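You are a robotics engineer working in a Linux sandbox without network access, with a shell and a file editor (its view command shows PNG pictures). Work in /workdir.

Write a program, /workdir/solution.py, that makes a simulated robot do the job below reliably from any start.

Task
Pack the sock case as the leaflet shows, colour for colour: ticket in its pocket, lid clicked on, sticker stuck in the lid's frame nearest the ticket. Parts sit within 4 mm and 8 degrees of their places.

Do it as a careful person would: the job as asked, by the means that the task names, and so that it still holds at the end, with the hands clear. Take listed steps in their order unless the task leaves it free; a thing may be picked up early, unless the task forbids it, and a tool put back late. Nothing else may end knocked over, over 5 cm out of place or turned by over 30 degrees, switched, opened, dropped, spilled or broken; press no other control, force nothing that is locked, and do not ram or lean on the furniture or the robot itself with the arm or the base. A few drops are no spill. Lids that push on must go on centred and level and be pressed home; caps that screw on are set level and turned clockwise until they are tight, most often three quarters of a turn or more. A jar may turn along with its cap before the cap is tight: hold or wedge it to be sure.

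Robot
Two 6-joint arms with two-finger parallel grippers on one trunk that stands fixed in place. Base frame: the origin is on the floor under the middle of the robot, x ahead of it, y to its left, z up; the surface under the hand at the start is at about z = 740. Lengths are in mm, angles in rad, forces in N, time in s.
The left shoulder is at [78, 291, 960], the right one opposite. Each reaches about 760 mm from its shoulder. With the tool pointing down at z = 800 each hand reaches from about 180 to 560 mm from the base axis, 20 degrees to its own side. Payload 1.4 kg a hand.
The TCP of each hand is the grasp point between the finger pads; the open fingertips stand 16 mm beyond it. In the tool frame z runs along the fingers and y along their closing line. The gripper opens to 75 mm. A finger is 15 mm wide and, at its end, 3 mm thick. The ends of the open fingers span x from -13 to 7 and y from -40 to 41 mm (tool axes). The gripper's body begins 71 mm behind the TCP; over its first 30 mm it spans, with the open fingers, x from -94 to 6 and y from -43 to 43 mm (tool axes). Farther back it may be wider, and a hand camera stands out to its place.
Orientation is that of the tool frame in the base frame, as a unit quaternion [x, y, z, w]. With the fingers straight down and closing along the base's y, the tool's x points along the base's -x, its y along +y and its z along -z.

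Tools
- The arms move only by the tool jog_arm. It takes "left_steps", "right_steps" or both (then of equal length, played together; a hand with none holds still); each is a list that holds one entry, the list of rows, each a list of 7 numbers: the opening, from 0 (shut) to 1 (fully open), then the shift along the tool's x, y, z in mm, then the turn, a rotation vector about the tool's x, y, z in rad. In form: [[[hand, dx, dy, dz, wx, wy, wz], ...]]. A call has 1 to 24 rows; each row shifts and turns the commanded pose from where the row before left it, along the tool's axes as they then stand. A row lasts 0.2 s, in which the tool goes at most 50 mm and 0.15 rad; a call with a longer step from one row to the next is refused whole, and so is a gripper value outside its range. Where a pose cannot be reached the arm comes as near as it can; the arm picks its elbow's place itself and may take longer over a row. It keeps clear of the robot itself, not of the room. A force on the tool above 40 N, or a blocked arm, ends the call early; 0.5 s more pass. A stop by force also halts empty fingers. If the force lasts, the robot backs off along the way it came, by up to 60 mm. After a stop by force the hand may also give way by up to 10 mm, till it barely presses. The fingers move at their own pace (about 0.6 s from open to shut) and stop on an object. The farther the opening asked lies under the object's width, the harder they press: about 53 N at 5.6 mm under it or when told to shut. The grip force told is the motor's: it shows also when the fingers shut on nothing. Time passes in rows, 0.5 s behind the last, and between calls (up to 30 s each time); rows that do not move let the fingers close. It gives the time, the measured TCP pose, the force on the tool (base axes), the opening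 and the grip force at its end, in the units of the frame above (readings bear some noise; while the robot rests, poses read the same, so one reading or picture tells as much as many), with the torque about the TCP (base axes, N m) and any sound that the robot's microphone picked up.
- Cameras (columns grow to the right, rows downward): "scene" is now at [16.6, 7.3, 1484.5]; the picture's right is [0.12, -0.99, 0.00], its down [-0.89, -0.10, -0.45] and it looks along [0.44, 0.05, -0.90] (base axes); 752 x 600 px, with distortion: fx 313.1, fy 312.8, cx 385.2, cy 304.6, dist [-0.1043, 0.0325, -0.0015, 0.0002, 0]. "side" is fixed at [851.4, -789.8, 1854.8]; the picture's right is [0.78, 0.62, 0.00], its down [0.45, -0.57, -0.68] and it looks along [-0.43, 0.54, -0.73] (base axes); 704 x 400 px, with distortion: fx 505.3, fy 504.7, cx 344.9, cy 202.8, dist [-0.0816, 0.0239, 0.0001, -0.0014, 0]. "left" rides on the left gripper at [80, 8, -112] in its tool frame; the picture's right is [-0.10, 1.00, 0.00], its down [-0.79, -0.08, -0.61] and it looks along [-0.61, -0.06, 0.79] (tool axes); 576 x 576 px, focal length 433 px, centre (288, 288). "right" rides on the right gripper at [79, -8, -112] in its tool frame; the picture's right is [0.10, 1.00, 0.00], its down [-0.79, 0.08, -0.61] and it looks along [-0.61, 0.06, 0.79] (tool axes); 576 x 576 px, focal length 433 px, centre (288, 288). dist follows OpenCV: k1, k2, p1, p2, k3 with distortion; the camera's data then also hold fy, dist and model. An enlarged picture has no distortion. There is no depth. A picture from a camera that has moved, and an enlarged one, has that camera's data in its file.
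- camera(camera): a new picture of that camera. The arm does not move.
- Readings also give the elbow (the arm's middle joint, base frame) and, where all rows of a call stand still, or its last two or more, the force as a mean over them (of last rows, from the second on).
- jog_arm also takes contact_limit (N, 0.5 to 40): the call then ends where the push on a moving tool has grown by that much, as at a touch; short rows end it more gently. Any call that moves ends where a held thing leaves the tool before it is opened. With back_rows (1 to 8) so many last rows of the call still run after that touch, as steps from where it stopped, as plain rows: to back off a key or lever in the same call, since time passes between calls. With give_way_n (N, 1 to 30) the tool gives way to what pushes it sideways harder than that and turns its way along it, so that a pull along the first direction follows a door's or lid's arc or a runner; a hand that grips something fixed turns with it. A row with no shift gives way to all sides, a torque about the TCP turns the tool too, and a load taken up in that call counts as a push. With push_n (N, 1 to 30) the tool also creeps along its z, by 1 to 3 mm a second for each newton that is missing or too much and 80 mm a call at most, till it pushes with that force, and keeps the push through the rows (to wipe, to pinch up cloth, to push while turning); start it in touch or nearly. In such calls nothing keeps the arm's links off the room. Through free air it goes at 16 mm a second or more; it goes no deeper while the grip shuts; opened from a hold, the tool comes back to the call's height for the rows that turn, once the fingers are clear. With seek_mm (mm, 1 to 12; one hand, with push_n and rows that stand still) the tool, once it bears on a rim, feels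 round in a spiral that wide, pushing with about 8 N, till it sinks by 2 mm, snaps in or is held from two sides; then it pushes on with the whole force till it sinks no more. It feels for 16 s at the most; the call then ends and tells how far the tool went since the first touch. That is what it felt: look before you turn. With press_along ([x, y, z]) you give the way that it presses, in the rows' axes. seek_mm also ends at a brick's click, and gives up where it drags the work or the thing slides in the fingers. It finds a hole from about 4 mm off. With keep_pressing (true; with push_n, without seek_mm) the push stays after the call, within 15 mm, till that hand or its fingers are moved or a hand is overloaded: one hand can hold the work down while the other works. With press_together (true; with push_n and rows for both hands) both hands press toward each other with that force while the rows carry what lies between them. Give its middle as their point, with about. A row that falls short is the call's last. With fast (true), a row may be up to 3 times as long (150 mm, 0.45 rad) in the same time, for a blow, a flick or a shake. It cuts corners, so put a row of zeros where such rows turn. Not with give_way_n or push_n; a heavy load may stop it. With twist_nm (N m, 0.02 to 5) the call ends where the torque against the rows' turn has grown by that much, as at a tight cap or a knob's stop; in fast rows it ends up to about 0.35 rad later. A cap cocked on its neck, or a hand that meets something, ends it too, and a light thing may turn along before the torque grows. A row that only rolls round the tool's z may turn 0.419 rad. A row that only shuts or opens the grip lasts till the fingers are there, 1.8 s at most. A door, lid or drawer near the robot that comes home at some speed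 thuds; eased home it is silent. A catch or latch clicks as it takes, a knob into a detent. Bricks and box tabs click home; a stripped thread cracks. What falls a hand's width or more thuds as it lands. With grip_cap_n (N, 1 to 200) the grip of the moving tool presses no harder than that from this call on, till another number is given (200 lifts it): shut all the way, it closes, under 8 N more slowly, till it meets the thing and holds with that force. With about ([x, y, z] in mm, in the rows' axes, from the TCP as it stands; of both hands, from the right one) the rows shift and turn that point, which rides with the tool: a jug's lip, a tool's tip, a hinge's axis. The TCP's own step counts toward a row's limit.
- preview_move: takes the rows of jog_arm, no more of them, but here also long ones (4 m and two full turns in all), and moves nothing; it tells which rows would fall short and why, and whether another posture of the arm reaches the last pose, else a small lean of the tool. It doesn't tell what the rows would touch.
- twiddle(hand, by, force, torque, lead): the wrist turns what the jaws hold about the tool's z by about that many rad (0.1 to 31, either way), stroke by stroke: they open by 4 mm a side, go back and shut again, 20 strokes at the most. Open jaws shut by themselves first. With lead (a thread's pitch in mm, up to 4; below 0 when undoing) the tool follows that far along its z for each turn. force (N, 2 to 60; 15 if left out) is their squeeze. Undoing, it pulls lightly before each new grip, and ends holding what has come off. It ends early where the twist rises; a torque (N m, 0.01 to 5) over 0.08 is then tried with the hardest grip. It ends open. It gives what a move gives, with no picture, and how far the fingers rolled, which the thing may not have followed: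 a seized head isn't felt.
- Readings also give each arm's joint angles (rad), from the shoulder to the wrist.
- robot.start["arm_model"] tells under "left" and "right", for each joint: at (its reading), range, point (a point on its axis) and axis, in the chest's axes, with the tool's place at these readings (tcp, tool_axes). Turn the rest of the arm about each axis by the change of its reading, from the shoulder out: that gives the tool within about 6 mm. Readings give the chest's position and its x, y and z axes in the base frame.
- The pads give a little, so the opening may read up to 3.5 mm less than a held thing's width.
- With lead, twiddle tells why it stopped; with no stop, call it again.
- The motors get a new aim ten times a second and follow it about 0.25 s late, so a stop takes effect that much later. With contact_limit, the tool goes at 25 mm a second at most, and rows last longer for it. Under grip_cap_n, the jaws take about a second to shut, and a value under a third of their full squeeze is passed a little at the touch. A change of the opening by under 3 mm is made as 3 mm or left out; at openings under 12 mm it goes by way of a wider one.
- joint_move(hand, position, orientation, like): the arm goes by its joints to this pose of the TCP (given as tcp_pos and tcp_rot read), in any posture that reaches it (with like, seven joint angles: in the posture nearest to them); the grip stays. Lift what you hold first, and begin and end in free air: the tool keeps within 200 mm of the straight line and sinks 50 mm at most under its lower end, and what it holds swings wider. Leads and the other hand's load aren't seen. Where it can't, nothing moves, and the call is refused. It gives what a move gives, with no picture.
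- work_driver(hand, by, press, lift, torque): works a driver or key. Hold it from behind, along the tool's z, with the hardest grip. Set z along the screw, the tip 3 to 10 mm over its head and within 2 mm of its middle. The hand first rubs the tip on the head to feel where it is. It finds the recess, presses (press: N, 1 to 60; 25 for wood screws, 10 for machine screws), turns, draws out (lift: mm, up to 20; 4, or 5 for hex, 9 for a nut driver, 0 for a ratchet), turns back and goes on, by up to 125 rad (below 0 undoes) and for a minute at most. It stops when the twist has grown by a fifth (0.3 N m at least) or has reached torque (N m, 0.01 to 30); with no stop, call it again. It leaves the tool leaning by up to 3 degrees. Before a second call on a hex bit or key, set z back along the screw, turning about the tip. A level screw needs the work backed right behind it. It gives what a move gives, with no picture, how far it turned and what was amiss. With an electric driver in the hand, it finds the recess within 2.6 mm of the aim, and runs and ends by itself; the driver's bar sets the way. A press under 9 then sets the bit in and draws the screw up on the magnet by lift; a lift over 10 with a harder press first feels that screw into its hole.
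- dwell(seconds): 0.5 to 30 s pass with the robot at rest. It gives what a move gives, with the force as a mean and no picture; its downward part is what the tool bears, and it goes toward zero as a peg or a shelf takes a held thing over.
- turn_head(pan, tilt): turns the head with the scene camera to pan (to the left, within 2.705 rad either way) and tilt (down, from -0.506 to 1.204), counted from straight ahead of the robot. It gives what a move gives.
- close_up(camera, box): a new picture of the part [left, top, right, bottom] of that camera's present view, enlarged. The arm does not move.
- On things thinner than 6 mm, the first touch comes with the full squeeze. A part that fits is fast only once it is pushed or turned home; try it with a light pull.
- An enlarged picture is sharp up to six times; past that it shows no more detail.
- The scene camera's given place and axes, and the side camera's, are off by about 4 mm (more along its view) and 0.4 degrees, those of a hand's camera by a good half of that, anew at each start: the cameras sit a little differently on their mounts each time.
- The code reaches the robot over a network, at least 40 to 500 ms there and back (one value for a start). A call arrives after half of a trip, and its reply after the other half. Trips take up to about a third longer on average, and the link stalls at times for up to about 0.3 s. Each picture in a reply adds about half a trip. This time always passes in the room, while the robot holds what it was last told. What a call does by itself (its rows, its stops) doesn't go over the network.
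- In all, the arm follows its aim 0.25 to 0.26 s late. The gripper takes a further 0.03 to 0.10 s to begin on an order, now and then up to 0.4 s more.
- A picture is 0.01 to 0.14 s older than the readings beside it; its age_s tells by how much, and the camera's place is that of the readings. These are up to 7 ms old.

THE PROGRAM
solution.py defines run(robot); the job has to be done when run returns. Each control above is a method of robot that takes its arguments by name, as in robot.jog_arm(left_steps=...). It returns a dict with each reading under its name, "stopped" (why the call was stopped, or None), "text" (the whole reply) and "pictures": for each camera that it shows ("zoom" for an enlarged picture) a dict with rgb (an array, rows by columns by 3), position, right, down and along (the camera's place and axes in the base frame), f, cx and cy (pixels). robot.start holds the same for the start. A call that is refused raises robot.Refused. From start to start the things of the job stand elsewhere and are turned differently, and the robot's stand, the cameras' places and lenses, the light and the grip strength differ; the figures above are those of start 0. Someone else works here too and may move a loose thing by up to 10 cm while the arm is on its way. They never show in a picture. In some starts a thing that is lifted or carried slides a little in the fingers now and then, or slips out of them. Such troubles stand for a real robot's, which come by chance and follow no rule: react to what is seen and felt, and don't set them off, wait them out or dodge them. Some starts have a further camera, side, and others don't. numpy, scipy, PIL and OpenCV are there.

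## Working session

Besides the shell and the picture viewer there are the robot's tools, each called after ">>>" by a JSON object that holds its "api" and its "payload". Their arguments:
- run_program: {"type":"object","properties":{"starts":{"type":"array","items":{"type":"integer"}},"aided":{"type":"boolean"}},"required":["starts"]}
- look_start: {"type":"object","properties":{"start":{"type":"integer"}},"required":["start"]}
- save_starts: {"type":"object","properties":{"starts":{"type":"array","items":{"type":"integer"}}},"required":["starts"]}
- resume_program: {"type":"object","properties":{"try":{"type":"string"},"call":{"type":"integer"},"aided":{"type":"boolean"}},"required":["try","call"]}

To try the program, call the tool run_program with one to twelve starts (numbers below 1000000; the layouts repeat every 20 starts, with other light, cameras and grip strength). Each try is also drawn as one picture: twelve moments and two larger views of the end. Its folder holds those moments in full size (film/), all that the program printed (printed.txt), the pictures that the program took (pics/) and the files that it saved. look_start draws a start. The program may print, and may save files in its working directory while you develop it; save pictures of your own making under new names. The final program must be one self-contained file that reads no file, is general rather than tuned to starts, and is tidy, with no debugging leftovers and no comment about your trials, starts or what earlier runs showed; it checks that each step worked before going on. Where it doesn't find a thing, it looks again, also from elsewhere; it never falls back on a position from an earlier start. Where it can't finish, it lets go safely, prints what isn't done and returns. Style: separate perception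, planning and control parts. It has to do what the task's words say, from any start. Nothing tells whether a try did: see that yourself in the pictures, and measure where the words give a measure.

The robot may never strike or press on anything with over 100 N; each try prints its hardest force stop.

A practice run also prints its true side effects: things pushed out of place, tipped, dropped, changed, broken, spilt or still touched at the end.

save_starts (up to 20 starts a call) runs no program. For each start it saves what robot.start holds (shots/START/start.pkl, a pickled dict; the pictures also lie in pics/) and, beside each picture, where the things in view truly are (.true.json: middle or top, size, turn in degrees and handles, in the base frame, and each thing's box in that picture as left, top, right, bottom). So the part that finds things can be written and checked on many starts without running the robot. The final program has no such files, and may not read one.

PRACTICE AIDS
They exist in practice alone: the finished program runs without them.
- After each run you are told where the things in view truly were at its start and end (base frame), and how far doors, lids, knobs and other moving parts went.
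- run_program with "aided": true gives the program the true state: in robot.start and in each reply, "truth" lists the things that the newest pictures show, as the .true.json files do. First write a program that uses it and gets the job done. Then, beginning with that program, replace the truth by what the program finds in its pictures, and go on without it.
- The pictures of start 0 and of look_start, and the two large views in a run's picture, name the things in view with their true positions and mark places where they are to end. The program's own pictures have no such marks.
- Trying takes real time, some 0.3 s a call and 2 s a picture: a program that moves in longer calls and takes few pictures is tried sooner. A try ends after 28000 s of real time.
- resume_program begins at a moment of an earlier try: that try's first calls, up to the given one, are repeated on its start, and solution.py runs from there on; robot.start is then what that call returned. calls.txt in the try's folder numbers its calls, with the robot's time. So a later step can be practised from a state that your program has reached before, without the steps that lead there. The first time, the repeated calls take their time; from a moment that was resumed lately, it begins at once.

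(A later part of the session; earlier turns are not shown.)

```bash
cd /workdir && cat src/d_shapes.py src/e_rolls.py src/f_calibration.py
```

```text
# ---------------------------------------------------------------------------------------------
# The things of the job. Each frame stands on the thing's underside, in its middle; the case's
# x points from the ticket pocket to the back wall, and a card's x is its normal.
# ---------------------------------------------------------------------------------------------

TABLE, MAT, MAT_EDGE = 740.0, 749.0, 108.0
CASE_INNER, CASE_OUTER, CASE_FLANGE = (86.05, 114.9), (88.8, 117.85), (95.15, 124.15)
CASE_FOOT, CASE_FLOOR, CASE_RIM, FLANGE_TOP, FLANGE_FOOT = 3.5, 4.0, 51.0, 40.2, 38.8
POCKET_FRONT, POCKET_HALF, POCKET_TOP = -110.95, 31.15, 29.0
SLOT_X, SLOT_HALF = (-107.7, -103.9), 27.3
POCKET = shift(np.mean(SLOT_X), 0, CASE_FLOOR)


def side_edge(axis, sign, half, z, falling, trim=8.0, step=5.0):
    """The edge along one side of a level rectangle."""
    out, along = np.eye(3)[axis] * sign, np.eye(3)[1 - axis] * half[1 - axis]
    middle = out * half[axis] + Z * z
    return edge(middle - along, middle + along, out * falling, step, trim)


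def silhouette(axis, sign, eye, candidates):
    """Of stacked rectangles (half sizes, height), the one that outlines this side."""
    return max(candidates, key=lambda c: (c[0][axis] - sign * eye[axis]) / max(eye[2] - c[1], 1))


def case_edges(eye):
    layers = [(CASE_OUTER, CASE_RIM), (CASE_FLANGE, FLANGE_TOP), (CASE_FLANGE, FLANGE_FOOT),
              (CASE_OUTER, CASE_FOOT)]
    edges = []
    for axis, sign in itertools.product((0, 1), (1, -1)):
        outline = side_edge(axis, sign, *silhouette(axis, sign, eye, layers), 1)
        if (axis, sign) == (0, -1):
            outline = outline[np.abs(outline[:, 1]) > POCKET_HALF + 8]
        edges += [outline, side_edge(axis, sign, CASE_INNER, CASE_RIM, -1, step=8.0)]
    if (eye[0] + CASE_FLANGE[0]) * (FLANGE_TOP - POCKET_TOP) < 6 * (eye[2] - FLANGE_TOP):
        for x, falling in zip(SLOT_X, (X, -X)):
            edges.append(edge((x, -SLOT_HALF, POCKET_TOP), (x, SLOT_HALF, POCKET_TOP), falling, 5, 3))
        for y in (-POCKET_HALF, POCKET_HALF):
            edges.append(edge((-102, y, POCKET_TOP), (POCKET_FRONT, y, POCKET_TOP), Y * np.sign(y), 2, 1.5))
    if eye[0] > POCKET_FRONT:
        edges.append(edge((POCKET_FRONT, -POCKET_HALF, POCKET_TOP),
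                          (POCKET_FRONT, POCKET_HALF, POCKET_TOP), -X, 5, 3))
    return np.vstack(edges)


CASE = Shape(case_edges, whiteness, 0.04)


def moved_edges(edges, T):
    R = T[:3, :3].T
    return np.hstack([apply(T, edges[:, :3]), edges[:, 3:6] @ R, edges[:, 6:9] @ R])


def box_outline(eye, low, high, step=4.0, trim=1.5):
    """The edges of a box that part a face seen from the eye from one that isn't."""
    bounds, edges = np.array([low, high], float), []
    for (a, b), i, j in itertools.product(((0, 1), (0, 2), (1, 2)), (0, 1), (0, 1)):
        seen_a, seen_b = ((eye[k] - bounds[n, k]) * (2 * n - 1) > 0 for k, n in ((a, i), (b, j)))
        if seen_a != seen_b:
            ends = bounds.copy()
            ends[:, a], ends[:, b] = bounds[i, a], bounds[j, b]
            out = np.eye(3)[a] * (2 * i - 1) + np.eye(3)[b] * (2 * j - 1)
            edges.append(edge(*ends, out, step, min(trim, np.abs(ends[1] - ends[0]).max() / 4)))
    return np.vstack(edges)


class Card:
    """A divider or the ticket: its size, its slot in the rack and how it shows in pictures."""

    def __init__(self, name, length, height, slot, insets, depth, racked, held):
        self.name, self.length, self.height, self.slot = name, length, height, slot
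        self.in_rack = shift(slot, 0, RACK_FLOOR)
        self.insets, self.depth = insets, depth
        self.low, self.high = np.array([-1, -length / 2, 0]), np.array([1, length / 2, height])
        self.racked = Shape(self.racked_edges, racked, 0.04)
        self.held = Shape(self.held_edges, held, 0.04)
        self.top = Shape(self.top_edges, held, 0.04)

    def held_edges(self, eye):
        """The outline, in which the short edges across the card count as much as long ones."""
        outline = box_outline(eye, self.low, self.high, 2.0)
        across = np.abs(outline[:, 3]) > 0.5
        return np.vstack([outline[~across]] + [outline[across]] * 5)

    def top_edges(self, eye):
        outline = self.held_edges(eye)
        return outline[outline[:, 2] > self.height - 15]

    def corners(self):
        return np.array(list(itertools.product(*zip(self.low, self.high))))

    def racked_edges(self, eye):
        outline = box_outline(eye, self.low, self.high, 3.0)
        clear = (np.abs(outline[:, 1]) > RACK_HALF[1] + 8) | (outline[:, 2] > RACK_TOP - RACK_FLOOR)
        top = [edge((x, self.low[1], self.height), (x, self.high[1], self.height), X * x, 7, 2)
               for x in (-1, 1)]
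        ends = [edge((-0.3, y, self.height), (0.3, y, self.height), Y * y, 0.3) for y in (self.low[1], self.high[1])]
        return np.vstack([outline[clear & (outline[:, 2] < self.height)]] + top + ends)


RACK_HALF, RACK_TOP, RACK_FLOOR = (72.5, 60.0), 18.0, 4.0
LONG_DIVIDERS = [Card("long divider", 228.0, 42.0, x, (30, 42), 17, tan, warmth) for x in (62.5, 37.5)]
SHORT_DIVIDERS = [Card("short divider", 169.0, 42.0, x, (28,), 17, tan, warmth) for x in (12.5, -12.5, -37.5)]
TICKET = Card("ticket", 52.0, 66.0, -62.5, (24,), 14, whiteness, whiteness)


def rack_shape(cards):
    """The rack with these dividers in it."""
    slots = [card.slot for card in cards]
    grooves = [edge((card.slot + x, -RACK_HALF[1], RACK_TOP), (card.slot + x, RACK_HALF[1], RACK_TOP),
                    -X * x, 8, 4) for card in LONG_DIVIDERS + SHORT_DIVIDERS for x in (-1.2, 1.2)]

    def edges(eye):
        parts = [moved_edges(card.racked_edges(apply(inverse(card.in_rack), eye)), card.in_rack)
                 for card in cards]
        base = np.vstack([box_outline(eye, (-RACK_HALF[0], -RACK_HALF[1], 0), (*RACK_HALF, RACK_TOP))] + grooves)
        clear = (base[:, 0] > max(slots, default=-np.inf) + 28) | (base[:, 0] < min(slots, default=0) - 28)
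        return np.vstack(parts + [base[clear]])

    return Shape(edges, tan, 0.04)


LID_HALF, LID_TOP, LID_SEAT = (92.3, 121.3), 39.5, FLANGE_TOP
FRAME_X, FRAME_HALF, FRAME_LINE = 52.0, (27.2, 42.2), 0.8
HANDLE_HALF, HANDLE_HEIGHT = (6.0, 44.5), 19.5


def lid_edges(eye):
    edges = []
    for x, axis, sign, falling in itertools.product((-FRAME_X, FRAME_X), (0, 1), (1, -1), (1, -1)):
        line = side_edge(axis, sign, np.add(FRAME_HALF, falling * FRAME_LINE), LID_TOP, falling, 4)
        edges.append(moved_edges(line, shift(x)))
    return np.vstack(edges)


def handle_edges(eye):
    return box_outline(eye, (-HANDLE_HALF[0], -HANDLE_HALF[1], LID_TOP),
                       (*HANDLE_HALF, LID_TOP + HANDLE_HEIGHT - 1), trim=3)


LID = Shape(lid_edges, blueness, 0.03)
HANDLE = Shape(handle_edges, blueness, 0.06)

STICKER_HALF, BLOCK_HALF, BLOCK_TOP = (22.0, 35.0), (28.8, 44.4), 50.0
STICKER_ON_BLOCK = shift(-17, 37.5, BLOCK_TOP + 0.5)
STICKER_EDGES = np.vstack([side_edge(axis, sign, STICKER_HALF, 0, 1, 2, 2.5)
                           for axis, sign in itertools.product((0, 1), (1, -1))])
STICKER = Shape(lambda eye: STICKER_EDGES, whiteness, 0.1)
STICKER_END = Shape(lambda eye: STICKER_EDGES[STICKER_EDGES[:, 1] < -10], paper, 0.1)
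BLOCK = Shape(lambda eye: box_outline(eye, (-BLOCK_HALF[0], -BLOCK_HALF[1], 0),
                                      (*BLOCK_HALF, BLOCK_TOP - 0.5), trim=4), warmth, 0.1)


def finger_corners(gap, sign):
    """One finger's outline in the tool frame: the pad's far side, then the back from the tip."""
    corners = np.array([(-32.3, 0, -20), (-16.4, 0, 4), (-5.4, 0, 16), (5.8, 0, 16),
                        (5.8, 2.7, 16), (5.8, 7.2, -10), (6.7, 16.3, -35)])
    return (corners + Y * (gap / 2 + 0.75)) * [1, sign, 1]


def finger_shape(gap):
    edges = []
    for sign in (1, -1):
        corners = finger_corners(gap, sign)
        ways = (sign * Y, sign * Y, sign * Y, -Z, -sign * Y, -sign * Y)
        edges += [edge(a, b, way, 2.5, 0.8) for a, b, way in zip(corners, corners[1:], ways)]
    return Shape(lambda eye: np.vstack(edges), brightness, 0.08)


def cover_gripper(view, hand, gap):
    """Masks the fingers and the gripper's body in the picture of the hand at this pose."""
    for sign in (1, -1):
        corners = finger_corners(gap, sign)
        root = [(-70, sign * gap / 2, -70), (8, sign * (gap / 2 + 36), -70)]
        view.cover(apply(hand, np.vstack([corners[:-1], root[0], corners[-2] - 50 * Z])), 7)
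        view.cover(apply(hand, np.vstack([corners[-2:], root])), 7)
    view.cover(apply(hand, [(x, y, z) for x, z in ((14, -66), (-60, -95)) for y in (-90, 90)]))


# ---------------------------------------------------------------------------------------------
# Rolls. A roll's frame lies in its middle; seen from its top, its groove winds out to the left.
# ---------------------------------------------------------------------------------------------

ROLL_RADIUS, ROLL_HALF = 23.5, 33.0
GROOVE_PITCH, GROOVE_START, GROOVE_TOP = 5.55, 6.4, 32.5
FLAP_ANGLE, BEVEL, BAND_HALF = 1.38, (1.3, 2.5), 6.5
HUES = {"blue": (-0.27, -0.08, 0.34), "red": (0.54, -0.29, -0.24), "teal": (-0.49, 0.23, 0.26),
        "yellow": (0.40, 0.22, -0.62), "grey": (0.0, 0.0, 0.0)}
BAND_HUE = (0.09, 0.03, -0.12)


class Roll:
    """A standing roll; upside down, its groove winds in the sense -1."""

    def __init__(self, colour, T, sense):
        self.colour, self.T, self.sense = colour, T, sense


def lying(middle, yaw):
    """The pose of a roll on its side, its top toward the yaw."""
    return level(*middle, yaw) @ turn(Y * np.pi / 2)


def roll_outline(T, radius=ROLL_RADIUS, half=ROLL_HALF):
    angles = np.linspace(0, 2 * np.pi, 16, endpoint=False)
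    return apply(T, [(radius * np.cos(a), radius * np.sin(a), z) for a in angles for z in (-half, half)])


def ring_edges(radius, z, angles, outward, upward):
    out = np.c_[np.cos(angles), np.sin(angles), 0 * angles]
    return np.c_[out * np.reshape(radius, (-1, 1)) + Z * z, np.cross(Z, out), outward * out + upward * Z]


def cloth_radius(angles):
    return ROLL_RADIUS + 0.3 - GROOVE_PITCH * ((FLAP_ANGLE - angles) % (2 * np.pi)) / (2 * np.pi)


def roll_edges(eye):
    """The far rim of a roll's top, and on its near side the band's edges and the lower rim."""
    toward, away = np.arctan2(eye[1], eye[0]), np.hypot(eye[0], eye[1])
    half = np.arccos(min(ROLL_RADIUS / away, 1))
    steep = np.arctan2(away, eye[2] - ROLL_HALF) < np.arctan2(*BEVEL)
    inset, drop = (0, BEVEL[1]) if steep else (BEVEL[0], 0)
    near = toward + np.linspace(-0.8, 0.8, 25) * half
    far = toward + np.pi + np.linspace(-1, 1, 31) * (np.pi - half)
    side = np.abs(np.sin(far - toward)) ** 4
    top = ring_edges(cloth_radius(far) - inset * (1 - side), 0, far, 1, 0)
    top[:, 2] = ROLL_HALF - drop * (1 - side) - BEVEL[1] * side
    return np.vstack([top, ring_edges(cloth_radius(near) - inset, drop - ROLL_HALF, near, 1, 0)]
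                     + [ring_edges(ROLL_RADIUS, up * BAND_HALF, near, 0, -up) for up in (1, -1)])


def cloth_likeness(view, T):
    """A feature that is highest for the colour which the picture has on the side of a roll at T."""
    toward = apply(inverse(T), view.eye) * (1, 1, 0)
    side = lattice((-4, 0, 4), (-4, 0, 4), (16, 19, 22)) + 20 * toward / np.linalg.norm(toward)
    cloth = np.median(np.log(view.sample(view.rgb, apply(T, side)) + 8.0), axis=0)

    def likeness(rgb):
        off = np.log(rgb + 8) - cloth.astype(np.float32)
        light = off.mean(-1)
        hue = cv2.GaussianBlur(off - light[..., None], (0, 0), 0.7)
        return -np.linalg.norm(hue, axis=-1) - 0.2 * np.abs(light)

    return likeness


def roll_shape(view, T, sense):
    mirror = np.array([1, sense, 1])
    return Shape(lambda eye: roll_edges(eye * mirror) * np.tile(mirror, 3), cloth_likeness(view, T), 0.04)


def hull_pixels(view, points, count):
    """Pixels spaced evenly round the outline of the convex body that these points span."""
    hull = cv2.convexHull(view.project(points).astype(np.float32))[:, 0]
    ring = np.vstack([hull, hull[:1]])
    way = np.r_[0, np.cumsum(np.linalg.norm(np.diff(ring, axis=0), axis=1))]
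    return np.stack([np.interp(np.arange(count) * way[-1] / count, way, side) for side in ring.T], 1)


def lying_pixels(view, T):
    """Pixels on the cloth of a lying roll, on its band, and round about it."""
    eye = apply(inverse(T), view.eye)
    near = np.arctan2(eye[1], eye[0]) + np.linspace(-1.15, 1.15, 9)
    cloth, band = (np.vstack([ring_edges(radius, z, near, 0, 0)[:, :3] for z in heights])
                   for radius, heights in ((20, (-30, -25, -19, -13, 13, 19, 25, 30)), (ROLL_RADIUS, (-4, -2, 0, 2, 4))))
    end = ring_edges(17, np.sign(eye[2]) * (ROLL_HALF - 1), np.arange(16) * np.pi / 8, 0, 0)[:, :3]
    around = [hull_pixels(view, roll_outline(T, *size), 40) for size in ((25, 36), (29, 39))]
    return view.project(apply(T, np.vstack([cloth, end]))), view.project(apply(T, band)), np.vstack(around)


def tint(rgb):
    """Colour on a scale of ratios, on which lightness counts for little."""
    shade = np.log(rgb + 8)
    return shade - 0.85 * shade.mean(-1, keepdims=True)


def parting(cloth, other):
    """How cleanly two sets of colours fall apart, from 0 to 1, for each row of them."""
    start = cloth.mean(1, keepdims=True)
    way = other.mean(1, keepdims=True) - start
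    way /= (np.linalg.norm(way, axis=-1, keepdims=True) + 0.02) ** 2
    low, high = (np.clip((((part - start) * way).sum(-1) - 0.2) / 0.6, 0, 1).mean(1) for part in (cloth, other))
    return high - low


def fit_lying(view, middle, yaws, reach):
    """The lying roll near a point that best parts its cloth from its band and the ground: (fit, pose)."""
    steps = np.linspace(-reach, reach, 15)
    shifts = lattice(steps, steps, (0,))
    moved = (view.project(middle + shifts) - view.project(middle))[:, None]
    fits = np.zeros((len(yaws), len(shifts)))
    for k, yaw in enumerate(yaws):
        parts = lying_pixels(view, lying(middle, yaw))
        if all(view.shows(uv).mean() > 0.5 for uv in parts):
            cloth, band, ground = (read_pixels(view.feature(tint), uv[view.shows(uv)] + moved) for uv in parts)
            fits[k] = (parting(cloth, band) + parting(cloth, ground)) / 2
    best = np.exp((fits - fits.max()) / 0.008)
    best /= best.sum()
    yaw = np.angle(best.sum(1) @ np.exp(2j * (yaws - yaws.mean()))) / 2 + yaws.mean()
    return fits.max(), lying(middle + best.sum(0) @ shifts, yaw)


def refine_lying(view, T, reach):
    """Fits a lying roll near a pose: (fit, pose)."""
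    for reach, swing in ((reach, 20), (4, 8)):
        yaws = np.arctan2(T[1, 2], T[0, 2]) + np.linspace(-swing, swing, 9) * DEG
        fit, T = fit_lying(view, T[:3, 3], yaws, reach)
    return fit, T


def blobs(image):
    """The middles of patches, about 11 pixels wide, that are brighter than what is round them."""
    filled = cv2.blur(image, (11, 11))
    amount = cv2.GaussianBlur(filled - cv2.blur(filled, (31, 31)), (0, 0), 2)
    return np.argwhere((amount == ndimage.maximum_filter(amount, 15)) & (amount > 0.12))


def find_lying(view, T, half, colour, ground):
    """Lying rolls of a colour round a pose, as (fit, pose); ground(point) is the height under them."""
    shade = np.log((cv2.GaussianBlur(view.rgb, (0, 0), 1) + 8.0) / (view.white + 8)).astype(np.float32)
    light = shade.mean(-1)
    hues, hue = shade - light[..., None], np.array(HUES.get(colour, HUES["grey"]), np.float32)
    cloth = np.clip(1.5 - np.linalg.norm(hues - hue, axis=-1) / (0.09 + 0.3 * np.linalg.norm(hue)), 0, 1)
    if colour not in HUES:
        cloth *= (light > -0.8) == (colour == "white")
    grid, uv = plan_pixels(view, T, half, 4.0)
    patches = [grid[i, j] for power in (1, 4) for i, j in blobs(read_pixels(cloth, uv) ** power * view.shows(uv))]
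    for middle in apply(T, distinct(np.array(patches), np.eye(3), 10, 40).reshape(-1, 3)):
        middle[2] = ground(middle) + ROLL_RADIUS
        fit, roll = refine_lying(view, fit_lying(view, middle, np.arange(0, 180, 12) * DEG, 28)[1], 6)
        body, band, _ = lying_pixels(view, roll)
        if (np.median(read_pixels(cloth, body)) > 0.3 and np.median(read_pixels(light, band)) > -1
                and np.linalg.norm(np.median(read_pixels(hues, band), axis=0) - BAND_HUE) < 0.13):
            yield fit, roll


def top_evidence(view, T):
    """Above zero if the groove in a lying roll's end shows that its top lies as in the pose."""
    facing = np.sign(apply(inverse(T), view.eye)[2])
    end = T @ turn(X * np.pi * (facing < 0)) @ shift(z=GROOVE_TOP)
    plain, mirrored = (max([strength for strength, _ in find_spirals(view, end, (7, 7), sense, 0.0)], default=0)
                       for sense in (1, -1))
    return facing * (plain - mirrored)


def plan_pixels(view, T, half, step):
    """A grid on the x-y plane of a pose: its points in that frame and their pixels."""
    xs, ys = (np.arange(-h, h + step / 2, step) for h in half)
    grid = np.stack([*np.meshgrid(xs, ys, indexing="ij"), np.zeros((len(xs), len(ys)))], -1)
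    return grid, view.project(apply(T, grid))


def find_spirals(view, T, half, sense=1, least=0.3, step=0.7):
    """Spirals of one sense on the x-y plane of a pose, as (strength, pose), the clearest first."""
    grid, uv = plan_pixels(view, T, np.add(half, 20), step)
    image, shown = read_pixels(view.feature(brightness), uv), view.shows(uv)
    detail = image - cv2.GaussianBlur(image, (0, 0), 2 / step)
    detail = shown * detail / np.sqrt(cv2.GaussianBlur(detail ** 2, (0, 0), 2 / step) + 0.01 ** 2)
    x, y = np.mgrid[-27:28, -27:28] * step
    r = np.hypot(x, y)
    ring = (r > 4) & (r < 18.5)
    wave = ring * np.exp(1j * (2 * np.pi * (r - GROOVE_START) / GROOVE_PITCH - sense * np.arctan2(y, x)))
    response = -fftconvolve(detail, wave[::-1, ::-1], "same") * np.sqrt(2) / ring.sum()
    strength = np.abs(response)
    peaks = np.argwhere((strength == ndimage.maximum_filter(strength, int(50 / step))) & (strength > least))
    found = []
    for i, j in peaks:
        cap = np.maximum(strength - 0.85 * strength[i, j], 0) * (np.linalg.norm(grid - grid[i, j], axis=-1) < 3)
        middle = np.tensordot(cap, grid, 2) / cap.sum()
        found.append((strength[i, j], T @ level(*middle, -sense * np.angle(response[i, j]))))
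    return sorted(found, key=lambda spiral: -spiral[0])


def stands(view, roll, strength):
    """Whether a spiral of this strength and the outline under it together show a standing roll."""
    return strength > 0.64 or strength + locate(view, roll_shape(view, roll.T, roll.sense), roll.T,
                                                spread(2, 2, 2, yaw=4), draws=1000).share / 2 > 0.64


def roll_colour(view, top):
    """The colour's name of the roll whose end lies at this pose."""
    grid, uv = plan_pixels(view, top, (46, 46), 1.0)
    radius, pixels = np.linalg.norm(grid, axis=-1), read_pixels(view.rgb, uv) + 8.0
    shade = np.log(np.percentile(pixels[radius < 17], 65, axis=0) / (view.white + 8))
    name = min(HUES, key=lambda name: np.linalg.norm(shade - shade.mean() - HUES[name]))
    if name != "grey":
        return name
    around = np.log(np.median(pixels[(radius > 34) & (radius < 46)]) / (view.white.mean() + 8))
    return "white" if shade.mean() - around / 2 > -0.45 else "black"


def case_white(view, case):
    """The colour that the case's rim has in the picture."""
    half = np.add(CASE_INNER, CASE_OUTER) / 2
    rim = np.vstack([side_edge(axis, sign, half, CASE_RIM, 1)[:, :3]
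                     for axis, sign in itertools.product((0, 1), (1, -1))])
    uv = view.project(apply(case, rim))
    return np.percentile(read_pixels(view.rgb, uv)[view.shows(uv)], 70, axis=0)


class Calibration:
    """Where a hand truly is at given joint readings, learnt from its camera's views of the case."""

    OFFSETS = np.array([1.0, 1.5, 1.5, 3.0, 3.0, 3.0]) * DEG
    SAG = np.array([0.6, 0.6, 0.6, 0.6]) * DEG
    STAND = np.array([5.0, 5.0, 3.0, 0.3 * DEG, 0.3 * DEG, 0.3 * DEG])
    MOUNT = np.array([0.4, 0.4, 0.4, 0.3 * DEG, 0.3 * DEG, 0.3 * DEG])
    SCATTER = np.array([0.6, 0.6, 0.6, 0.2 * DEG, 0.2 * DEG, 0.2 * DEG])
    SIGMA = np.r_[OFFSETS, SAG, STAND, MOUNT]

    def __init__(self, kinematics):
        self.kinematics = kinematics
        self.x = np.zeros(len(self.SIGMA))
        self.root = np.eye(len(self.SIGMA))
        self.seen = []

    @property
    def offsets(self):
        return self.x[:6] * self.OFFSETS

    def hand(self, q, x=None):
        offsets, sag, stand, mount = np.split((self.x if x is None else x) * self.SIGMA, (6, 10, 16))
        levers = -self.kinematics.jacobian(q, (-44, 0, -100))[..., 2, :] / (1, 400, 300, 140, 70, 1)
        T = self.kinematics.forward(q + offsets + np.r_[0, sag, 0] * levers)
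        base = pose(p=self.kinematics.base)
        return displaced(base, stand) @ inverse(base) @ T @ pose(rot(mount[3:]), mount[:3])

    def joints(self, T):
        """The joint readings at which the hand is truly at T."""
        aim = self.kinematics.solve(T)
        q = aim - self.offsets
        for _ in range(3):
            q = q + aim - self.kinematics.solve(self.hand(q))
        return q

    def doubt(self, q):
        """Square root of the covariance of the hand's twist."""
        T = self.hand(q)
        slope = np.stack([difference(T, self.hand(q, self.x + 0.01 * column)) * 100
                          for column in self.root.T], 1)
        return np.linalg.cholesky(slope @ slope.T + np.diag(self.SCATTER ** 2))

    def learn(self, q, T, cov):
        self.seen.append((q, T, np.linalg.inv(np.linalg.cholesky(cov + np.diag(self.SCATTER ** 2)))))
        result = least_squares(lambda x: np.concatenate(
            [x] + [weight @ difference(T, self.hand(q, x)) for q, T, weight in self.seen]), self.x)
        self.x = result.x
        self.root = np.linalg.cholesky(np.linalg.inv(result.jac.T @ result.jac))


def corrected_eye(view, seen):
    """The pose that puts the scene camera's case level on the mat, and the correction for it."""
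    ray = seen[:3, 3] - view.eye
    case = level(*(view.eye + ray * (MAT - view.eye[2]) / ray[2]), heading(seen))
    return case, case @ inverse(seen)
```

```bash
cd /workdir && cat src/g_planning.py
```

```text
# =============================================================================================
# Planning
# =============================================================================================


def lattice(xs, ys, zs):
    return np.array(list(itertools.product(xs, ys, zs)), float)


GRIPPER_BODY = np.vstack([
    lattice((-94, -69, -44, -19, 6), (-43, -21, 0, 21, 43), (-71, -101)),
    lattice((-76, -44, -12), (-32, 0, 32), (-130, -165, -200)),
    lattice((30, 60), (-25, 0, 25), (-112,)),
    [(x, y, z) for x, z in ((97, -99), (111, -117), (77, -143)) for y in (-30, 0, 30)]])
FINGERTIP = np.array([-1.5, 0.0, 13.0])
CARD_GAP, RIM_GAP, HANDLE_GAP, STICKER_GAP, ROLL_GAPS = 16.0, 20.0, 34.0, 50.0, (68.0, 58.0)
DIVIDER_WIDTHS, PAPER_WIDTHS, HANDLE_WIDTHS, ROLL_WIDTHS = (0.45, 4), (-1, 4), (9, 20), (34, 53)
ROLL_GRIP, LID_LIFTS = 12.0, (40, 45)


def finger_points(gap):
    upper = np.array([(7.3, 26, -52), (8, 36, -70), (-30, 18, -70), (-50, 0, -45)]) + Y * gap / 2
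    return np.vstack([finger_corners(gap, 1), finger_corners(gap, -1), upper, upper * [1, -1, 1]])


class Obstacle:
    """A box on a pose, which a radius widens and rounds in plan; fingers may enter a hollow one."""

    def __init__(self, T, half, height, radius=0.0, hollow=False):
        self.T, self.half, self.height = T, np.array(half, float), height
        self.radius, self.hollow = radius, hollow

    def distance(self, points):
        local = apply(inverse(self.T), points)
        dx, dy = np.abs(local[..., 0]) - self.half[0], np.abs(local[..., 1]) - self.half[1]
        plan = (np.hypot(np.maximum(dx, 0), np.maximum(dy, 0)) + np.minimum(np.maximum(dx, dy), 0)
                - self.radius)
        up = np.abs(local[..., 2] - self.height / 2) - self.height / 2
        return np.hypot(np.maximum(plan, 0), np.maximum(up, 0)) + np.minimum(np.maximum(plan, up), 0)


ROBOT_BODY = [Obstacle(shift(0, 0, 600), (164, 400), 262), Obstacle(shift(0, 0, 850), (60, 50), 700)] + [
    Obstacle(shift(60, y, 850), (0, 0), 160, 64) for y in (-300, 300)]
MAT_TOP = Obstacle(shift(0, 0, 0), (2000, 2000), MAT)


def clearance(poses, points, obstacles, enough=25.0):
    """For each hand pose, the least distance of these tool points from the obstacles."""
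    least = np.full(len(poses), enough)
    placed = points @ np.swapaxes(poses[:, :3, :3], 1, 2) + poses[:, None, :3, 3]
    middle, size = placed.mean(1), np.linalg.norm(points - points.mean(0), axis=1).max()
    for obstacle in obstacles:
        near = obstacle.distance(middle) < size + enough
        least[near] = np.minimum(least[near], obstacle.distance(placed[near]).min(1, initial=enough))
    return least


def merit(arm, poses, gap, obstacles, lifts=(0,)):
    """How well an arm takes each hand pose and those straight over it: 1 is easy, 0 is just so."""
    lifted = np.array([raised(poses, lift) for lift in lifts])
    flat, fingers = lifted.reshape(-1, 4, 4), finger_points(gap)
    merits = arm.room(flat) / 0.25 - 1
    near = np.flatnonzero(merits > -1.4)
    q = arm.calibration.joints(flat[near])
    merits[near] = np.min([
        (arm.kinematics.room(q) - 0.04) / 0.25, (arm.kinematics.spare_reach(q) - 1) / 24,
        (clearance(arm.kinematics.forward(q), np.vstack([GRIPPER_BODY, fingers]), ROBOT_BODY) - 1) / 12,
        (clearance(flat[near], GRIPPER_BODY, obstacles + [MAT_TOP]) - 3) / 15,
        clearance(flat[near], fingers, [o for o in obstacles if not o.hollow]) / 9], 0)
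    for failed in arm.failures:
        alike = (flat[:, :3, :3] * failed[:3, :3]).sum((1, 2)) > 1 + 2 * np.cos(20 * DEG)
        merits = np.minimum(merits, 1) - 0.6 * (alike & (np.linalg.norm((flat - failed)[:, :2, 3], axis=1) < 30))
    return np.minimum(merits, 1).reshape(lifted.shape[:-2]).min(0)


def raised(T, height):
    return shift(z=height) @ T


class Move:
    """A way to take a thing from one place to another: the hand's poses at both ends."""

    def __init__(self, score, merit, arm, pick, place):
        self.score, self.merit, self.arm, self.pick, self.place = score, merit, arm, pick, place


def plan_move(arms, picks, places, costs, gaps, lifts, obstacles):
    """The best move, where picks[g] and places[g] hold the hand's possible poses with grasp g."""
    moves, start = [], picks[0][0][:3, 3]
    for rank, arm in enumerate(sorted(arms, key=lambda arm: np.linalg.norm(arm.kinematics.base - start))):
        ends = []
        for poses, gap, lift in zip((picks, places), gaps, lifts):
            merits = merit(arm, np.asarray(poses), gap, obstacles, (0, lift))
            twist = np.abs(arm.kinematics.solve(np.asarray(poses))[..., 4:]).sum(-1)
            scores = np.where(merits > 0, merits - 0.12 * twist, merits - 9)
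            ends.append((scores.max(1), scores.argmax(1), merits))
        (first, i, pick_merits), (second, j, place_merits) = ends
        scores = np.minimum(first, second) + 0.2 * (first + second) - costs - 0.7 * rank
        g = int(scores.argmax())
        moves.append(Move(scores[g], min(pick_merits[g, i[g]], place_merits[g, j[g]]), arm,
                          picks[g][i[g]], places[g][j[g]]))
    return max(moves, key=lambda move: move.score)


def plan_view(arm, target, yaw, distance, obstacles, lowest=880.0):
    """A hand pose, near the given yaw and distance, whose camera looks at the target."""
    sight = np.array([-0.5, 0.0, 0.866])
    poses, costs = [], []
    for swing, pitch, farther in itertools.product((0, -15, 15, -30, 30, -50, 50), range(-20, 41, 5),
                                                   (0, -30, 40, 80, 130)):
        T = tool(yaw + swing * DEG, pitch * DEG)
        T[:3, 3] = target - T[:3, :3] @ (sight * (distance + farther) + arm.mount[:3, 3])
        poses.append(T)
        costs.append(abs(swing) / 60 + abs(pitch - 10) / 100 + abs(farther) / 200)
    poses = np.array(poses)
    merits = merit(arm, poses, arm.gap, obstacles)
    scores = np.where((merits > 0) & (poses[:, 2, 3] >= lowest), merits - costs, -np.inf)
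    return poses[scores.argmax()] if np.isfinite(scores.max()) else None


def top_grasp(top, yaw, pitch, depth):
    """The hand over a point of a thing's top, its fingers' lowest corner that far under it."""
    T = tool(yaw, pitch) @ pose(p=-FINGERTIP)
    return pose(p=top - Z * (depth + apply(T, finger_corners(0, 1)[1:4])[:, 2].min())) @ T


def plan_ridge(arms, holds, depth, source, targets, gap, lifts, obstacles):
    """A move of a thing held across a ridge along its y; holds are (point of the top, end, cost).

    The hand's camera looks along the ridge toward that end.
    """
    picks, places, costs = [], [], []
    for (top, end, cost), pitch in itertools.product(holds, range(-25, 51, 5)):
        grasp = top_grasp(np.array(top, float), -end * np.pi / 2, pitch * DEG, depth)
        picks.append([source @ grasp])
        places.append([target @ grasp for target in targets])
        costs.append(cost + abs(pitch - 8) / 100)
    return plan_move(arms, picks, places, np.array(costs), (gap, gap), lifts, obstacles)


def either_way(T):
    return [T, T @ turn(Z * np.pi)]


def plan_card(arms, card, source, targets, obstacles):
    """A card is held near the end that the camera looks at."""
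    holds = [((0, end * (card.length / 2 - inset), card.height), end, abs(inset - card.insets[0]) / 100)
             for end in (1, -1) for inset in card.insets]
    return plan_ridge(arms, holds, card.depth, source, targets, CARD_GAP, (50, 60), obstacles)


def plan_lid(arms, source, targets, lifts, obstacles):
    holds = [((0, along, LID_TOP + HANDLE_HEIGHT), end, abs(along) / 60)
             for end in (1, -1) for along in (0, -15, 15)]
    return plan_ridge(arms, holds, 15, source, targets, HANDLE_GAP, lifts, obstacles)


def plan_case_slide(arms, case, goal, obstacles):
    """The case is slid by the rim of a side wall."""
    quarter = turn(Z * np.pi / 2)
    holds = [((side * (CASE_INNER[1] + CASE_OUTER[1]) / 2, along, CASE_RIM), end, abs(along) / 100)
             for side in (1, -1) for end in (1, -1) for along in (0, 30, 55)]
    return plan_ridge(arms, holds, 8, case @ quarter, [goal @ quarter], RIM_GAP, (30, 30), obstacles)


def plan_rack_slide(arms, rack, card, goal, obstacles):
    """The rack is slid by the middle of a divider that stands in it."""
    holds = [((0, 0, card.height), end, 0) for end in (1, -1)]
    return plan_ridge(arms, holds, 22, rack @ card.in_rack, [goal @ card.in_rack], CARD_GAP, (40, 40), obstacles)


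def plan_room(arms, case, lid, rack, block, obstacles):
    """Short slides, as (thing, goal), that bring the case's far side and the ticket within reach."""
    goals = []
    if plan_lid(arms, lid, either_way(case @ shift(z=LID_SEAT)), LID_LIFTS, obstacles).merit < 0.3:
        free = POCKET_FRONT - apply(inverse(case), block[:3, 3])[0] - BLOCK_HALF[0]
        nearer = np.clip(free - 10, 0, 28)
        goals.append(("case", case @ level(-nearer, -np.sqrt(38 ** 2 - nearer ** 2), 0, -7 * DEG)))
    elif plan_card(arms, TICKET, rack @ TICKET.in_rack, [case @ POCKET], obstacles).merit < 0.3:
        farther = np.clip(211 - (rack @ TICKET.in_rack)[0, 3], 10, 35)
        free = apply(inverse(rack), lid[:3, 3])[0] - LID_HALF[0] - RACK_HALF[0]
        if free < farther + 6:
            goals.append(("lid", shift(farther + 9 - free) @ lid))
        goals.append(("rack", shift(farther) @ rack))
    return goals


def scooping(sticker, tilt, y, z, gap):
    """The hand, tilted from level, with its lower fingertip at y and z of the sticker's frame."""
    sideways = pose(np.array([-X, -Z, -Y]).T)
    return sticker @ shift(0, y, z) @ turn(X * tilt) @ sideways @ shift(0, -gap / 2, -16)


def plan_press(arms, first, last, obstacles):
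    """The shut fingertips go to two points and those between them, turned alike."""
    ways = list(itertools.product(range(0, 360, 15), range(0, 46, 5)))
    picks, places = ([[top_grasp(point, yaw * DEG, pitch * DEG, 0)] for yaw, pitch in ways]
                     for point in (first, last))
    return plan_move(arms, picks, places, np.array(ways)[:, 1] / 100, (0, 0), (40, 40), obstacles)


def plan_roll(arms, source, targets, obstacles):
    """A standing roll is held round its top, at one pitch from start to end."""
    pitches = np.arange(-30, 56, 5)
    grasps = np.array([[top_grasp(Z * ROLL_HALF, yaw * DEG, pitch * DEG, 20) for yaw in range(0, 360, 15)]
                       for pitch in pitches])
    places = np.concatenate([pose(p=target) @ grasps for target in targets], 1)
    return plan_move(arms, pose(p=source) @ grasps, places, np.abs(pitches - 5) / 100,
                     ROLL_GAPS, (60, 75), obstacles)


def plan_righting(arm, source, spots, obstacles):
    """Stands a lying roll on one of the spots; if the wrist can't, lays it there so that it then can.

    Returns the move and the roll's pose at its end. Fingers that come askew turn the roll square.
    """
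    ways = np.array(list(itertools.product((0, 180), range(-55, 56, 5), (8, -8, -20))))
    grasps = np.array([[turn(-Y * np.pi / 2) @ top_grasp(X * along + Z * ROLL_RADIUS, (yaw + askew) * DEG, pitch * DEG, 33)
                        for askew in (0, -15, 15)] for yaw, pitch, along in ways])
    places = list(itertools.product(spots, np.arange(0, 360, 15) * DEG))
    standing = np.array([level(*spot, MAT + ROLL_HALF, yaw) for spot, yaw in places])
    laid = np.array([lying((*spot, MAT + ROLL_RADIUS), yaw) for spot, yaw in places])

    def merits(poses):
        twist = np.abs(arm.kinematics.solve(poses)[..., 4:]).sum(-1)
        return merit(arm, poses, arm.FULL_GAP, obstacles, (0, 55)) - 0.02 * twist

    picks, stands = merits(source @ grasps), merits(standing @ grasps[:, :1])
    askew = (picks - (0, 0.4, 0.4)).argmax(1)
    picks = np.take_along_axis(picks, askew[:, None], 1)
    targets, ends = standing, stands
    if np.minimum(picks, stands).max() < 0.3:
        lays = merits(laid @ grasps[:, :1])
        rightable = np.minimum(lays, stands.max(1, keepdims=True))[ways[:, 2] > 0].max(0)
        targets, ends = laid, np.minimum(lays, rightable)
    scores = np.minimum(picks, ends) + 0.1 * (picks + ends) - (0.3 * (askew > 0) - ways[:, 2] / 100)[:, None]
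    g, t = np.unravel_index(scores.argmax(), scores.shape)
    return Move(scores[g, t], min(picks[g, 0], ends[g, t]), arm, source @ grasps[g, askew[g]],
                targets[t] @ grasps[g, 0]), targets[t]


def roll_obstacle(T, hollow=False):
    return Obstacle(pose(p=T[:3, 3] - Z * ROLL_HALF), (0, 0), 2 * ROLL_HALF, ROLL_RADIUS, hollow)
```

```bash
cd /workdir && cat src/h_control.py
```

```text
# =============================================================================================
# Control
# =============================================================================================


class Trouble(Exception):
    """A step didn't go as it should."""


def reading(reply, side):
    return pose(Rotation.from_quat(reply[side + "_tcp_rot"]).as_matrix(), reply[side + "_tcp_pos"])


class Trail:
    """How far each joint stays behind its command: a bias that goes with posture, and friction."""

    FRICTION = np.array([5.5, 22.0, 14.0, 13.0, 12.0, 12.0]) * 1e-3

    def __init__(self):
        self.x = np.c_[np.zeros(6), self.FRICTION]
        self.cov = np.tile(np.diag([0.008, 0.002]) ** 2, (6, 1, 1))

    def expected(self, way):
        return self.x[:, 0] + way * self.x[:, 1]

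    def learn(self, way, trail, sliding, travelled):
        """One step of a Kalman filter, for the joints that were sliding their way."""
        self.cov[:, 0, 0] += 0.002 ** 2 + 0.012 ** 2 * travelled
        H = np.c_[np.ones(6), way]
        PH = np.einsum("nij,nj->ni", self.cov, H)
        gain = PH * (sliding / ((H * PH).sum(1) + 0.002 ** 2))[:, None]
        self.x += gain * (trail - self.expected(way))[:, None]
        self.cov -= gain[:, :, None] * PH[:, None]
        self.x = np.clip(self.x, [-0.045, 0.003], np.c_[np.full(6, 0.045), 1.6 * self.FRICTION])


class Arm:
    """One arm, moved in true poses; its joints' friction and play are met by commanding past each aim.

    motors holds the joints' readings, q the angles of the links, which lag them by the play.
    """

    STIFFNESS = np.array([55.0, 55.0, 55.0, 11.0, 11.0, 10.0]) * 1e3
    PLAY = np.array([2.9, 1.3, 0.5, 0.8, 2.7, 1.0]) * 1e-3
    FULL_GAP = 75.0

    def __init__(self, robot, side):
        self.robot, self.side = robot, side
        self.kinematics = Kinematics(robot.start["arm_model"][side])
        self.calibration = Calibration(self.kinematics)
        self.command = reading(robot.start, side)
        self.given_mount = inverse(self.command) @ View(robot.start["pictures"][side]).T
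        self.mount = self.given_mount
        self.opening, self.white = 1.0, None
        self.trail, self.failures, self.clicks = Trail(), [], 0
        self.way, self.q = np.zeros(6), self.kinematics.solve(self.command)
        self.note(robot.start)

    def turn_to(self, T):
        self.motors = self.kinematics.solve(T)
        self.q = np.clip(self.q, self.motors - self.PLAY, self.motors + self.PLAY)

    def note(self, reply):
        self.turn_to(reading(reply, self.side))
        self.elbow = reply[self.side + "_joint angles"][3]
        self.gap = reply[self.side + "_finger_gap"]
        self.force = np.array(reply[self.side + "_ft_force"])
        self.text = reply.get("text", "")
        sounds = self.text.partition("heard:")[2].split("\n")[0]
        self.clicks += "snap" in sounds or "click" in sounds
        self.time = reply["time_s"]  #D
        Arm.truth = reply.get("truth")  #D

    def holds(self):
        return self.opening == 0

    @property
    def pose(self):
        return self.calibration.hand(self.q)

    def room(self, poses):
        return self.kinematics.room(self.kinematics.solve(poses) - self.calibration.offsets)

    def look(self):
        """A picture from the hand's camera, posed where that truly is, the gripper masked."""
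        view = View(self.robot.camera(camera=self.side)["pictures"][self.side], self.white)
        self.turn_to(view.reported @ inverse(self.given_mount))
        view.T = (self.pose @ self.mount @ inverse(self.given_mount)
                  @ inverse(self.kinematics.forward(self.motors)) @ view.reported)
        cover_gripper(view, self.pose, self.gap)
        return view

    def doubt(self, point):
        """Square root of the covariance of the error with which a thing at this point is seen."""
        return 1.3 * carry(point - self.pose[:3, 3]) @ self.calibration.doubt(self.q)

    def jog(self, rows, **options):
        reply = self.robot.jog_arm(**{self.side + "_steps": [rows]}, **options)
        self.note(reply)
        for line in self.text.split("\n"):  #D
            if not line.startswith(("left_", "right_", "left joints", "right joints", "time_s", "chest", "head", "stops so far")): print("   !", line[:300])  #D
        return reply

    def send(self, aims, gap=None, **options):
        """Commands these joint angles in turn, as rows; the fingers go evenly to the gap."""
        limits, rows = self.kinematics.limits, []
        first, last = self.opening, self.opening if gap is None else gap / self.FULL_GAP
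        for k, q in enumerate(aims):
            self.opening = first + (last - first) * min((k + 1) / max(len(aims) - 2, 1), 1)
            aim = self.kinematics.forward(np.clip(q, limits[:, 0] + 0.02, limits[:, 1] - 0.02))
            twist = difference(self.command, aim)
            count = int(max(np.linalg.norm(twist[:3]) / 48, np.linalg.norm(twist[3:]) / 0.145)) + 1
            for _ in range(count):
                axes = self.command[:3, :3].T / count
                rows.append([self.opening, *(axes @ twist[:3]).tolist(), *(axes @ twist[3:]).tolist()])
                self.command = displaced(self.command, twist / count)
        for first in range(0, len(rows), 24):
            stopped = self.jog(rows[first:first + 24], **options)["stopped"]
            if stopped:
                self.rest()
                raise Trouble(f"the {self.side} arm was stopped: {stopped}")
            if "out of reach" in self.text:
                self.fall_short(aims[-1], first + 24 < len(rows))

    def fall_short(self, aim, midway):
        """The robot has kept the hand from its command; a few millimetres don't matter."""
        self.command = self.kinematics.forward(self.motors + self.trail.expected(self.way))
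        if midway or np.linalg.norm((self.kinematics.forward(aim) - self.command)[:3, 3]) > 9:
            self.failures.append(self.calibration.hand(aim))
            raise Trouble(f"the {self.side} arm can't reach there")

    def press(self, limit, point=(0, 0, 0)):
        """Presses straight down, harder and harder, till something clicks or the force is reached."""
        start, clicks = self.motors, self.clicks
        slack = start + self.trail.expected(0)
        bend = -self.kinematics.jacobian(start, point)[2] / self.STIFFNESS
        for force in np.arange(6.0, 2 * limit, 3.0):
            self.send([slack + bend * (force - 1.5), slack + bend * force])
            print("   press", force, self.force, xyt(inverse(self.calibration.hand(start)) @ self.pose))  #D
            if self.clicks > clicks or np.linalg.norm(self.force) > limit:
                break
        self.way = np.zeros(6)
        self.send([slack + bend * force * share for share in (0.7, 0.4, 0.2, 0, 0)])

    def drag(self, T, within=2.0):
        """Slides a light load level to under a pose; each joint is commanded as far ahead as it stays behind."""
        start = raised(self.pose, 0.5)
        twist = difference(start, T) * (1, 1, 0, 0, 0, 1)
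        count = int(np.linalg.norm(twist[:2]) / 4) + 1
        for k in range(count + 8):
            aim = displaced(start, twist * min((k + 1) / count, 1))
            print("   drag", np.round(difference(self.pose, aim) * (1, 1, 1, 57, 57, 57), 1), self.force)  #D
            if k >= count and np.linalg.norm(difference(self.pose, aim) * (1, 1, 0, 0, 0, 80)) < within:
                break
            ahead = self.kinematics.solve(self.command) - self.motors
            self.send([self.motors + np.clip(ahead + 0.7 * (self.calibration.joints(aim) - self.q), -0.1, 0.1)] * 2)

    def relax(self):
        """Stays where it is and stops pressing on what it touches."""
        self.way = np.zeros(6)
        self.send([self.motors + self.trail.expected(0)] * 2)

    def restate(self, q):
        """In free air, commands these joint angles outright, whatever the command had come to."""
        self.command = self.kinematics.forward(q)
        self.note(self.robot.joint_move(
            hand=self.side, position=self.command[:3, 3].tolist(), like=self.kinematics.readings(q),
            orientation=Rotation.from_matrix(self.command[:3, :3]).as_quat().tolist()))

    def inward(self, T):
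        way = (self.kinematics.base - T[:3, 3]) * (1, 1, 0)
        return way / np.linalg.norm(way)

    def come_free(self):
        """Takes the hand a little up and toward the middle of its reach."""
        T = self.kinematics.forward(self.motors)
        self.rest()
        way = self.inward(T) * np.sign(np.pi / 2 - self.motors[2])
        self.restate(self.kinematics.solve(pose(p=25 * way + 20 * Z) @ T))

    def rest(self):
        """Takes the pose that the arm has come to as its command."""
        self.command, self.way = self.kinematics.forward(self.motors), np.zeros(6)

    def follow(self, path, free=True, **options):
        """Follows joint angles; in free air it learns how far the joints trail their commands."""
        if min(self.kinematics.room(np.array(path))) < min(0.0, self.kinematics.room(self.q)) - 0.06:
            self.failures.append(self.calibration.hand(path[-1]))
            raise Trouble(f"the {self.side} arm can't reach there")
        last, run, aims = self.q.copy(), np.zeros(6), []
        for q in path:
            step = np.where(np.abs(q - last) > 0.0015, q - last, 0)
            run = np.where(step * self.way < 0, 0, run) + np.abs(step)
            self.way = np.where(step != 0, np.sign(step), self.way)
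            last += step
            aims.append(q + self.way * self.PLAY + self.trail.expected(self.way))
        travelled = np.abs(path[-1] - self.q).max()
        self.send(aims + aims[-1:] * 3, **options)
        self.q = np.where(run > 0.015, self.motors - self.way * self.PLAY, self.q)
        if free:
            trail = self.kinematics.solve(self.command) - self.motors
            if np.abs(trail).max() > 0.09 or self.elbow < self.kinematics.BEND:
                print("   ASTRAY", np.round(trail * 1e3), xyt(self.command), self.text.replace("\n", " | "))  #D
                self.failures.append(self.calibration.hand(path[-1]))
                self.come_free()
                raise Trouble(f"the {self.side} arm didn't get where it was sent")
            self.trail.learn(self.way, trail, run > 0.015, travelled)

    def line(self, start, end, step):
        twist = difference(start, end)
        count = int(max(np.linalg.norm(twist[:3]) / step, np.linalg.norm(twist[3:]) * 250 / step)) + 1
        return [self.calibration.joints(displaced(start, twist * (k + 1) / count)) for k in range(count)]

    def move(self, *poses, step=20.0, **options):
        """Moves the hand in straight lines through these poses."""
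        path = []
        for start, end in zip((self.pose,) + poses, poses):
            path += path[-1:] + self.line(start, end, step)
        self.follow(path, **options)

    def travel(self, T, height):
        """Takes the hand up to a height, round to over the pose and down to it."""
        (over_start, start), (over_end, end) = (self.aloft(P, max(height, P[2, 3])) for P in (self.pose, T))
        qa, qb = self.calibration.joints(start), self.calibration.joints(end)
        count = int(max(np.linalg.norm(difference(start, end)[:3]) / 30, np.abs(qb - qa).max() / 0.11)) + 1
        path = self.line(self.pose, over_start, 20.0) + self.line(over_start, start, 15.0)
        for share in np.r_[1:count, count - np.array([0.55, 0.3, 0.17, 0.08, 0])] / count:
            q = qa + (qb - qa) * share
            P = self.calibration.hand(q)
            floor = start[2, 3] + (end[2, 3] - start[2, 3]) * share
            path.append(q if P[2, 3] >= floor else self.calibration.joints(self.highest(P, floor)))
        self.follow(path + self.line(end, over_end, 12.0) + self.line(over_end, T, 20.0))

    def carry(self, T, height):
        """Like travel, but in straight lines, so that what the hand holds stays level."""
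        (over_start, start), (over_end, end) = (self.aloft(P, max(height, P[2, 3])) for P in (self.pose, T))
        self.move(over_start, start, end, over_end, T, step=14)

    def aloft(self, T, height):
        """The way from T to a height: straight up, and on toward the shoulder where the reach ends."""
        over = self.highest(T, height)
        poses = np.array([pose(p=self.inward(T) * nearer + Z * (height - T[2, 3])) @ T
                          for nearer in range(0, 121, 8)])
        fits = np.flatnonzero(self.room(poses) > 0.06)
        return over, poses[fits[0]] if len(fits) else over

    def highest(self, T, height):
        """The pose straight over T that comes nearest to the height."""
        poses = np.array([raised(T, up) for up in np.linspace(0, height - T[2, 3], 20)])
        fits = self.room(poses) > min(0.06, self.room(T) - 0.001)
        return poses[np.flatnonzero(np.cumprod(fits))[-1]]

    def settle(self, T, within, point=(0, 0, 0), axes=np.eye(4), tries=10):
        """Creeps to a pose till a point of the hand is within (mm, degrees; along axes) of its aim."""
        weight = np.kron(np.eye(2), axes[:3, :3].T) / (np.array(within) * np.repeat((1, DEG), 3))[:, None]
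        at = pose(p=point)
        trace = []  #D
        for attempt in range(tries + 1):
            error = weight @ difference(self.pose @ at, T @ at)
            trace.append((np.round(error * within, 1), np.round(1e3 * (self.kinematics.solve(self.command) - self.motors)), self.force))  #D
            if np.abs(error).max() < 1 or attempt == tries:
                if attempt >= 6: [print("        ", *t) for t in trace]  #D
                print("     settle", attempt, np.round(error * within, 1))  #D
                return np.abs(error).max() < 1
            J = weight @ self.kinematics.jacobian(self.q, point)
            active = np.ones(6, bool)
            for _ in range(2):
                A = J * active
                step = np.linalg.solve(A.T @ A + np.eye(6) / 0.012 ** 2, A.T @ error)
                active &= (step * self.way > 0) | (np.abs(step) > 0.0012)
            self.way = np.where(active, np.sign(step), self.way)
            before = self.motors
            step = active * (self.q + 0.85 * step + self.way * self.PLAY - before)
            resting = np.clip(self.kinematics.solve(self.command) - before,
                              self.trail.expected(-0.8), self.trail.expected(0.8))
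            aim = before + step + np.where(active, self.trail.expected(self.way), resting)
            self.send([aim] * 3)
            stuck = self.way * (self.motors - before) < 0.3 * np.abs(step) - 0.0005
            self.trail.learn(self.way, aim - self.motors + 0.002 * stuck * self.way, active, 0)

    def grip(self, gap, force=200.0):
        self.opening = min(gap / self.FULL_GAP, 1.0)
        self.jog([[self.opening, 0, 0, 0, 0, 0, 0]] * 3, grip_cap_n=force)


class SceneCamera:
    """Close-ups from the head's camera, posed where that truly is."""

    def __init__(self, robot):
        self.robot = robot
        self.whole = View(robot.start["pictures"]["scene"])
        self.correction, self.white = np.eye(4), None

    def look(self, T, half, height=60.0):
        """A close-up of the box that stands on the pose."""
        corners = apply(inverse(self.correction) @ T,
                        lattice((-half[0], 0, half[0]), (-half[1], 0, half[1]), (0, height)))
        uv = np.clip(self.whole.project(corners), 0, self.whole.size)
        box = np.r_[uv.min(0), uv.max(0)].tolist()
        view = View(self.robot.close_up(camera="scene", box=box)["pictures"]["zoom"], self.white)
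        view.T = self.correction @ view.reported
        return view
```

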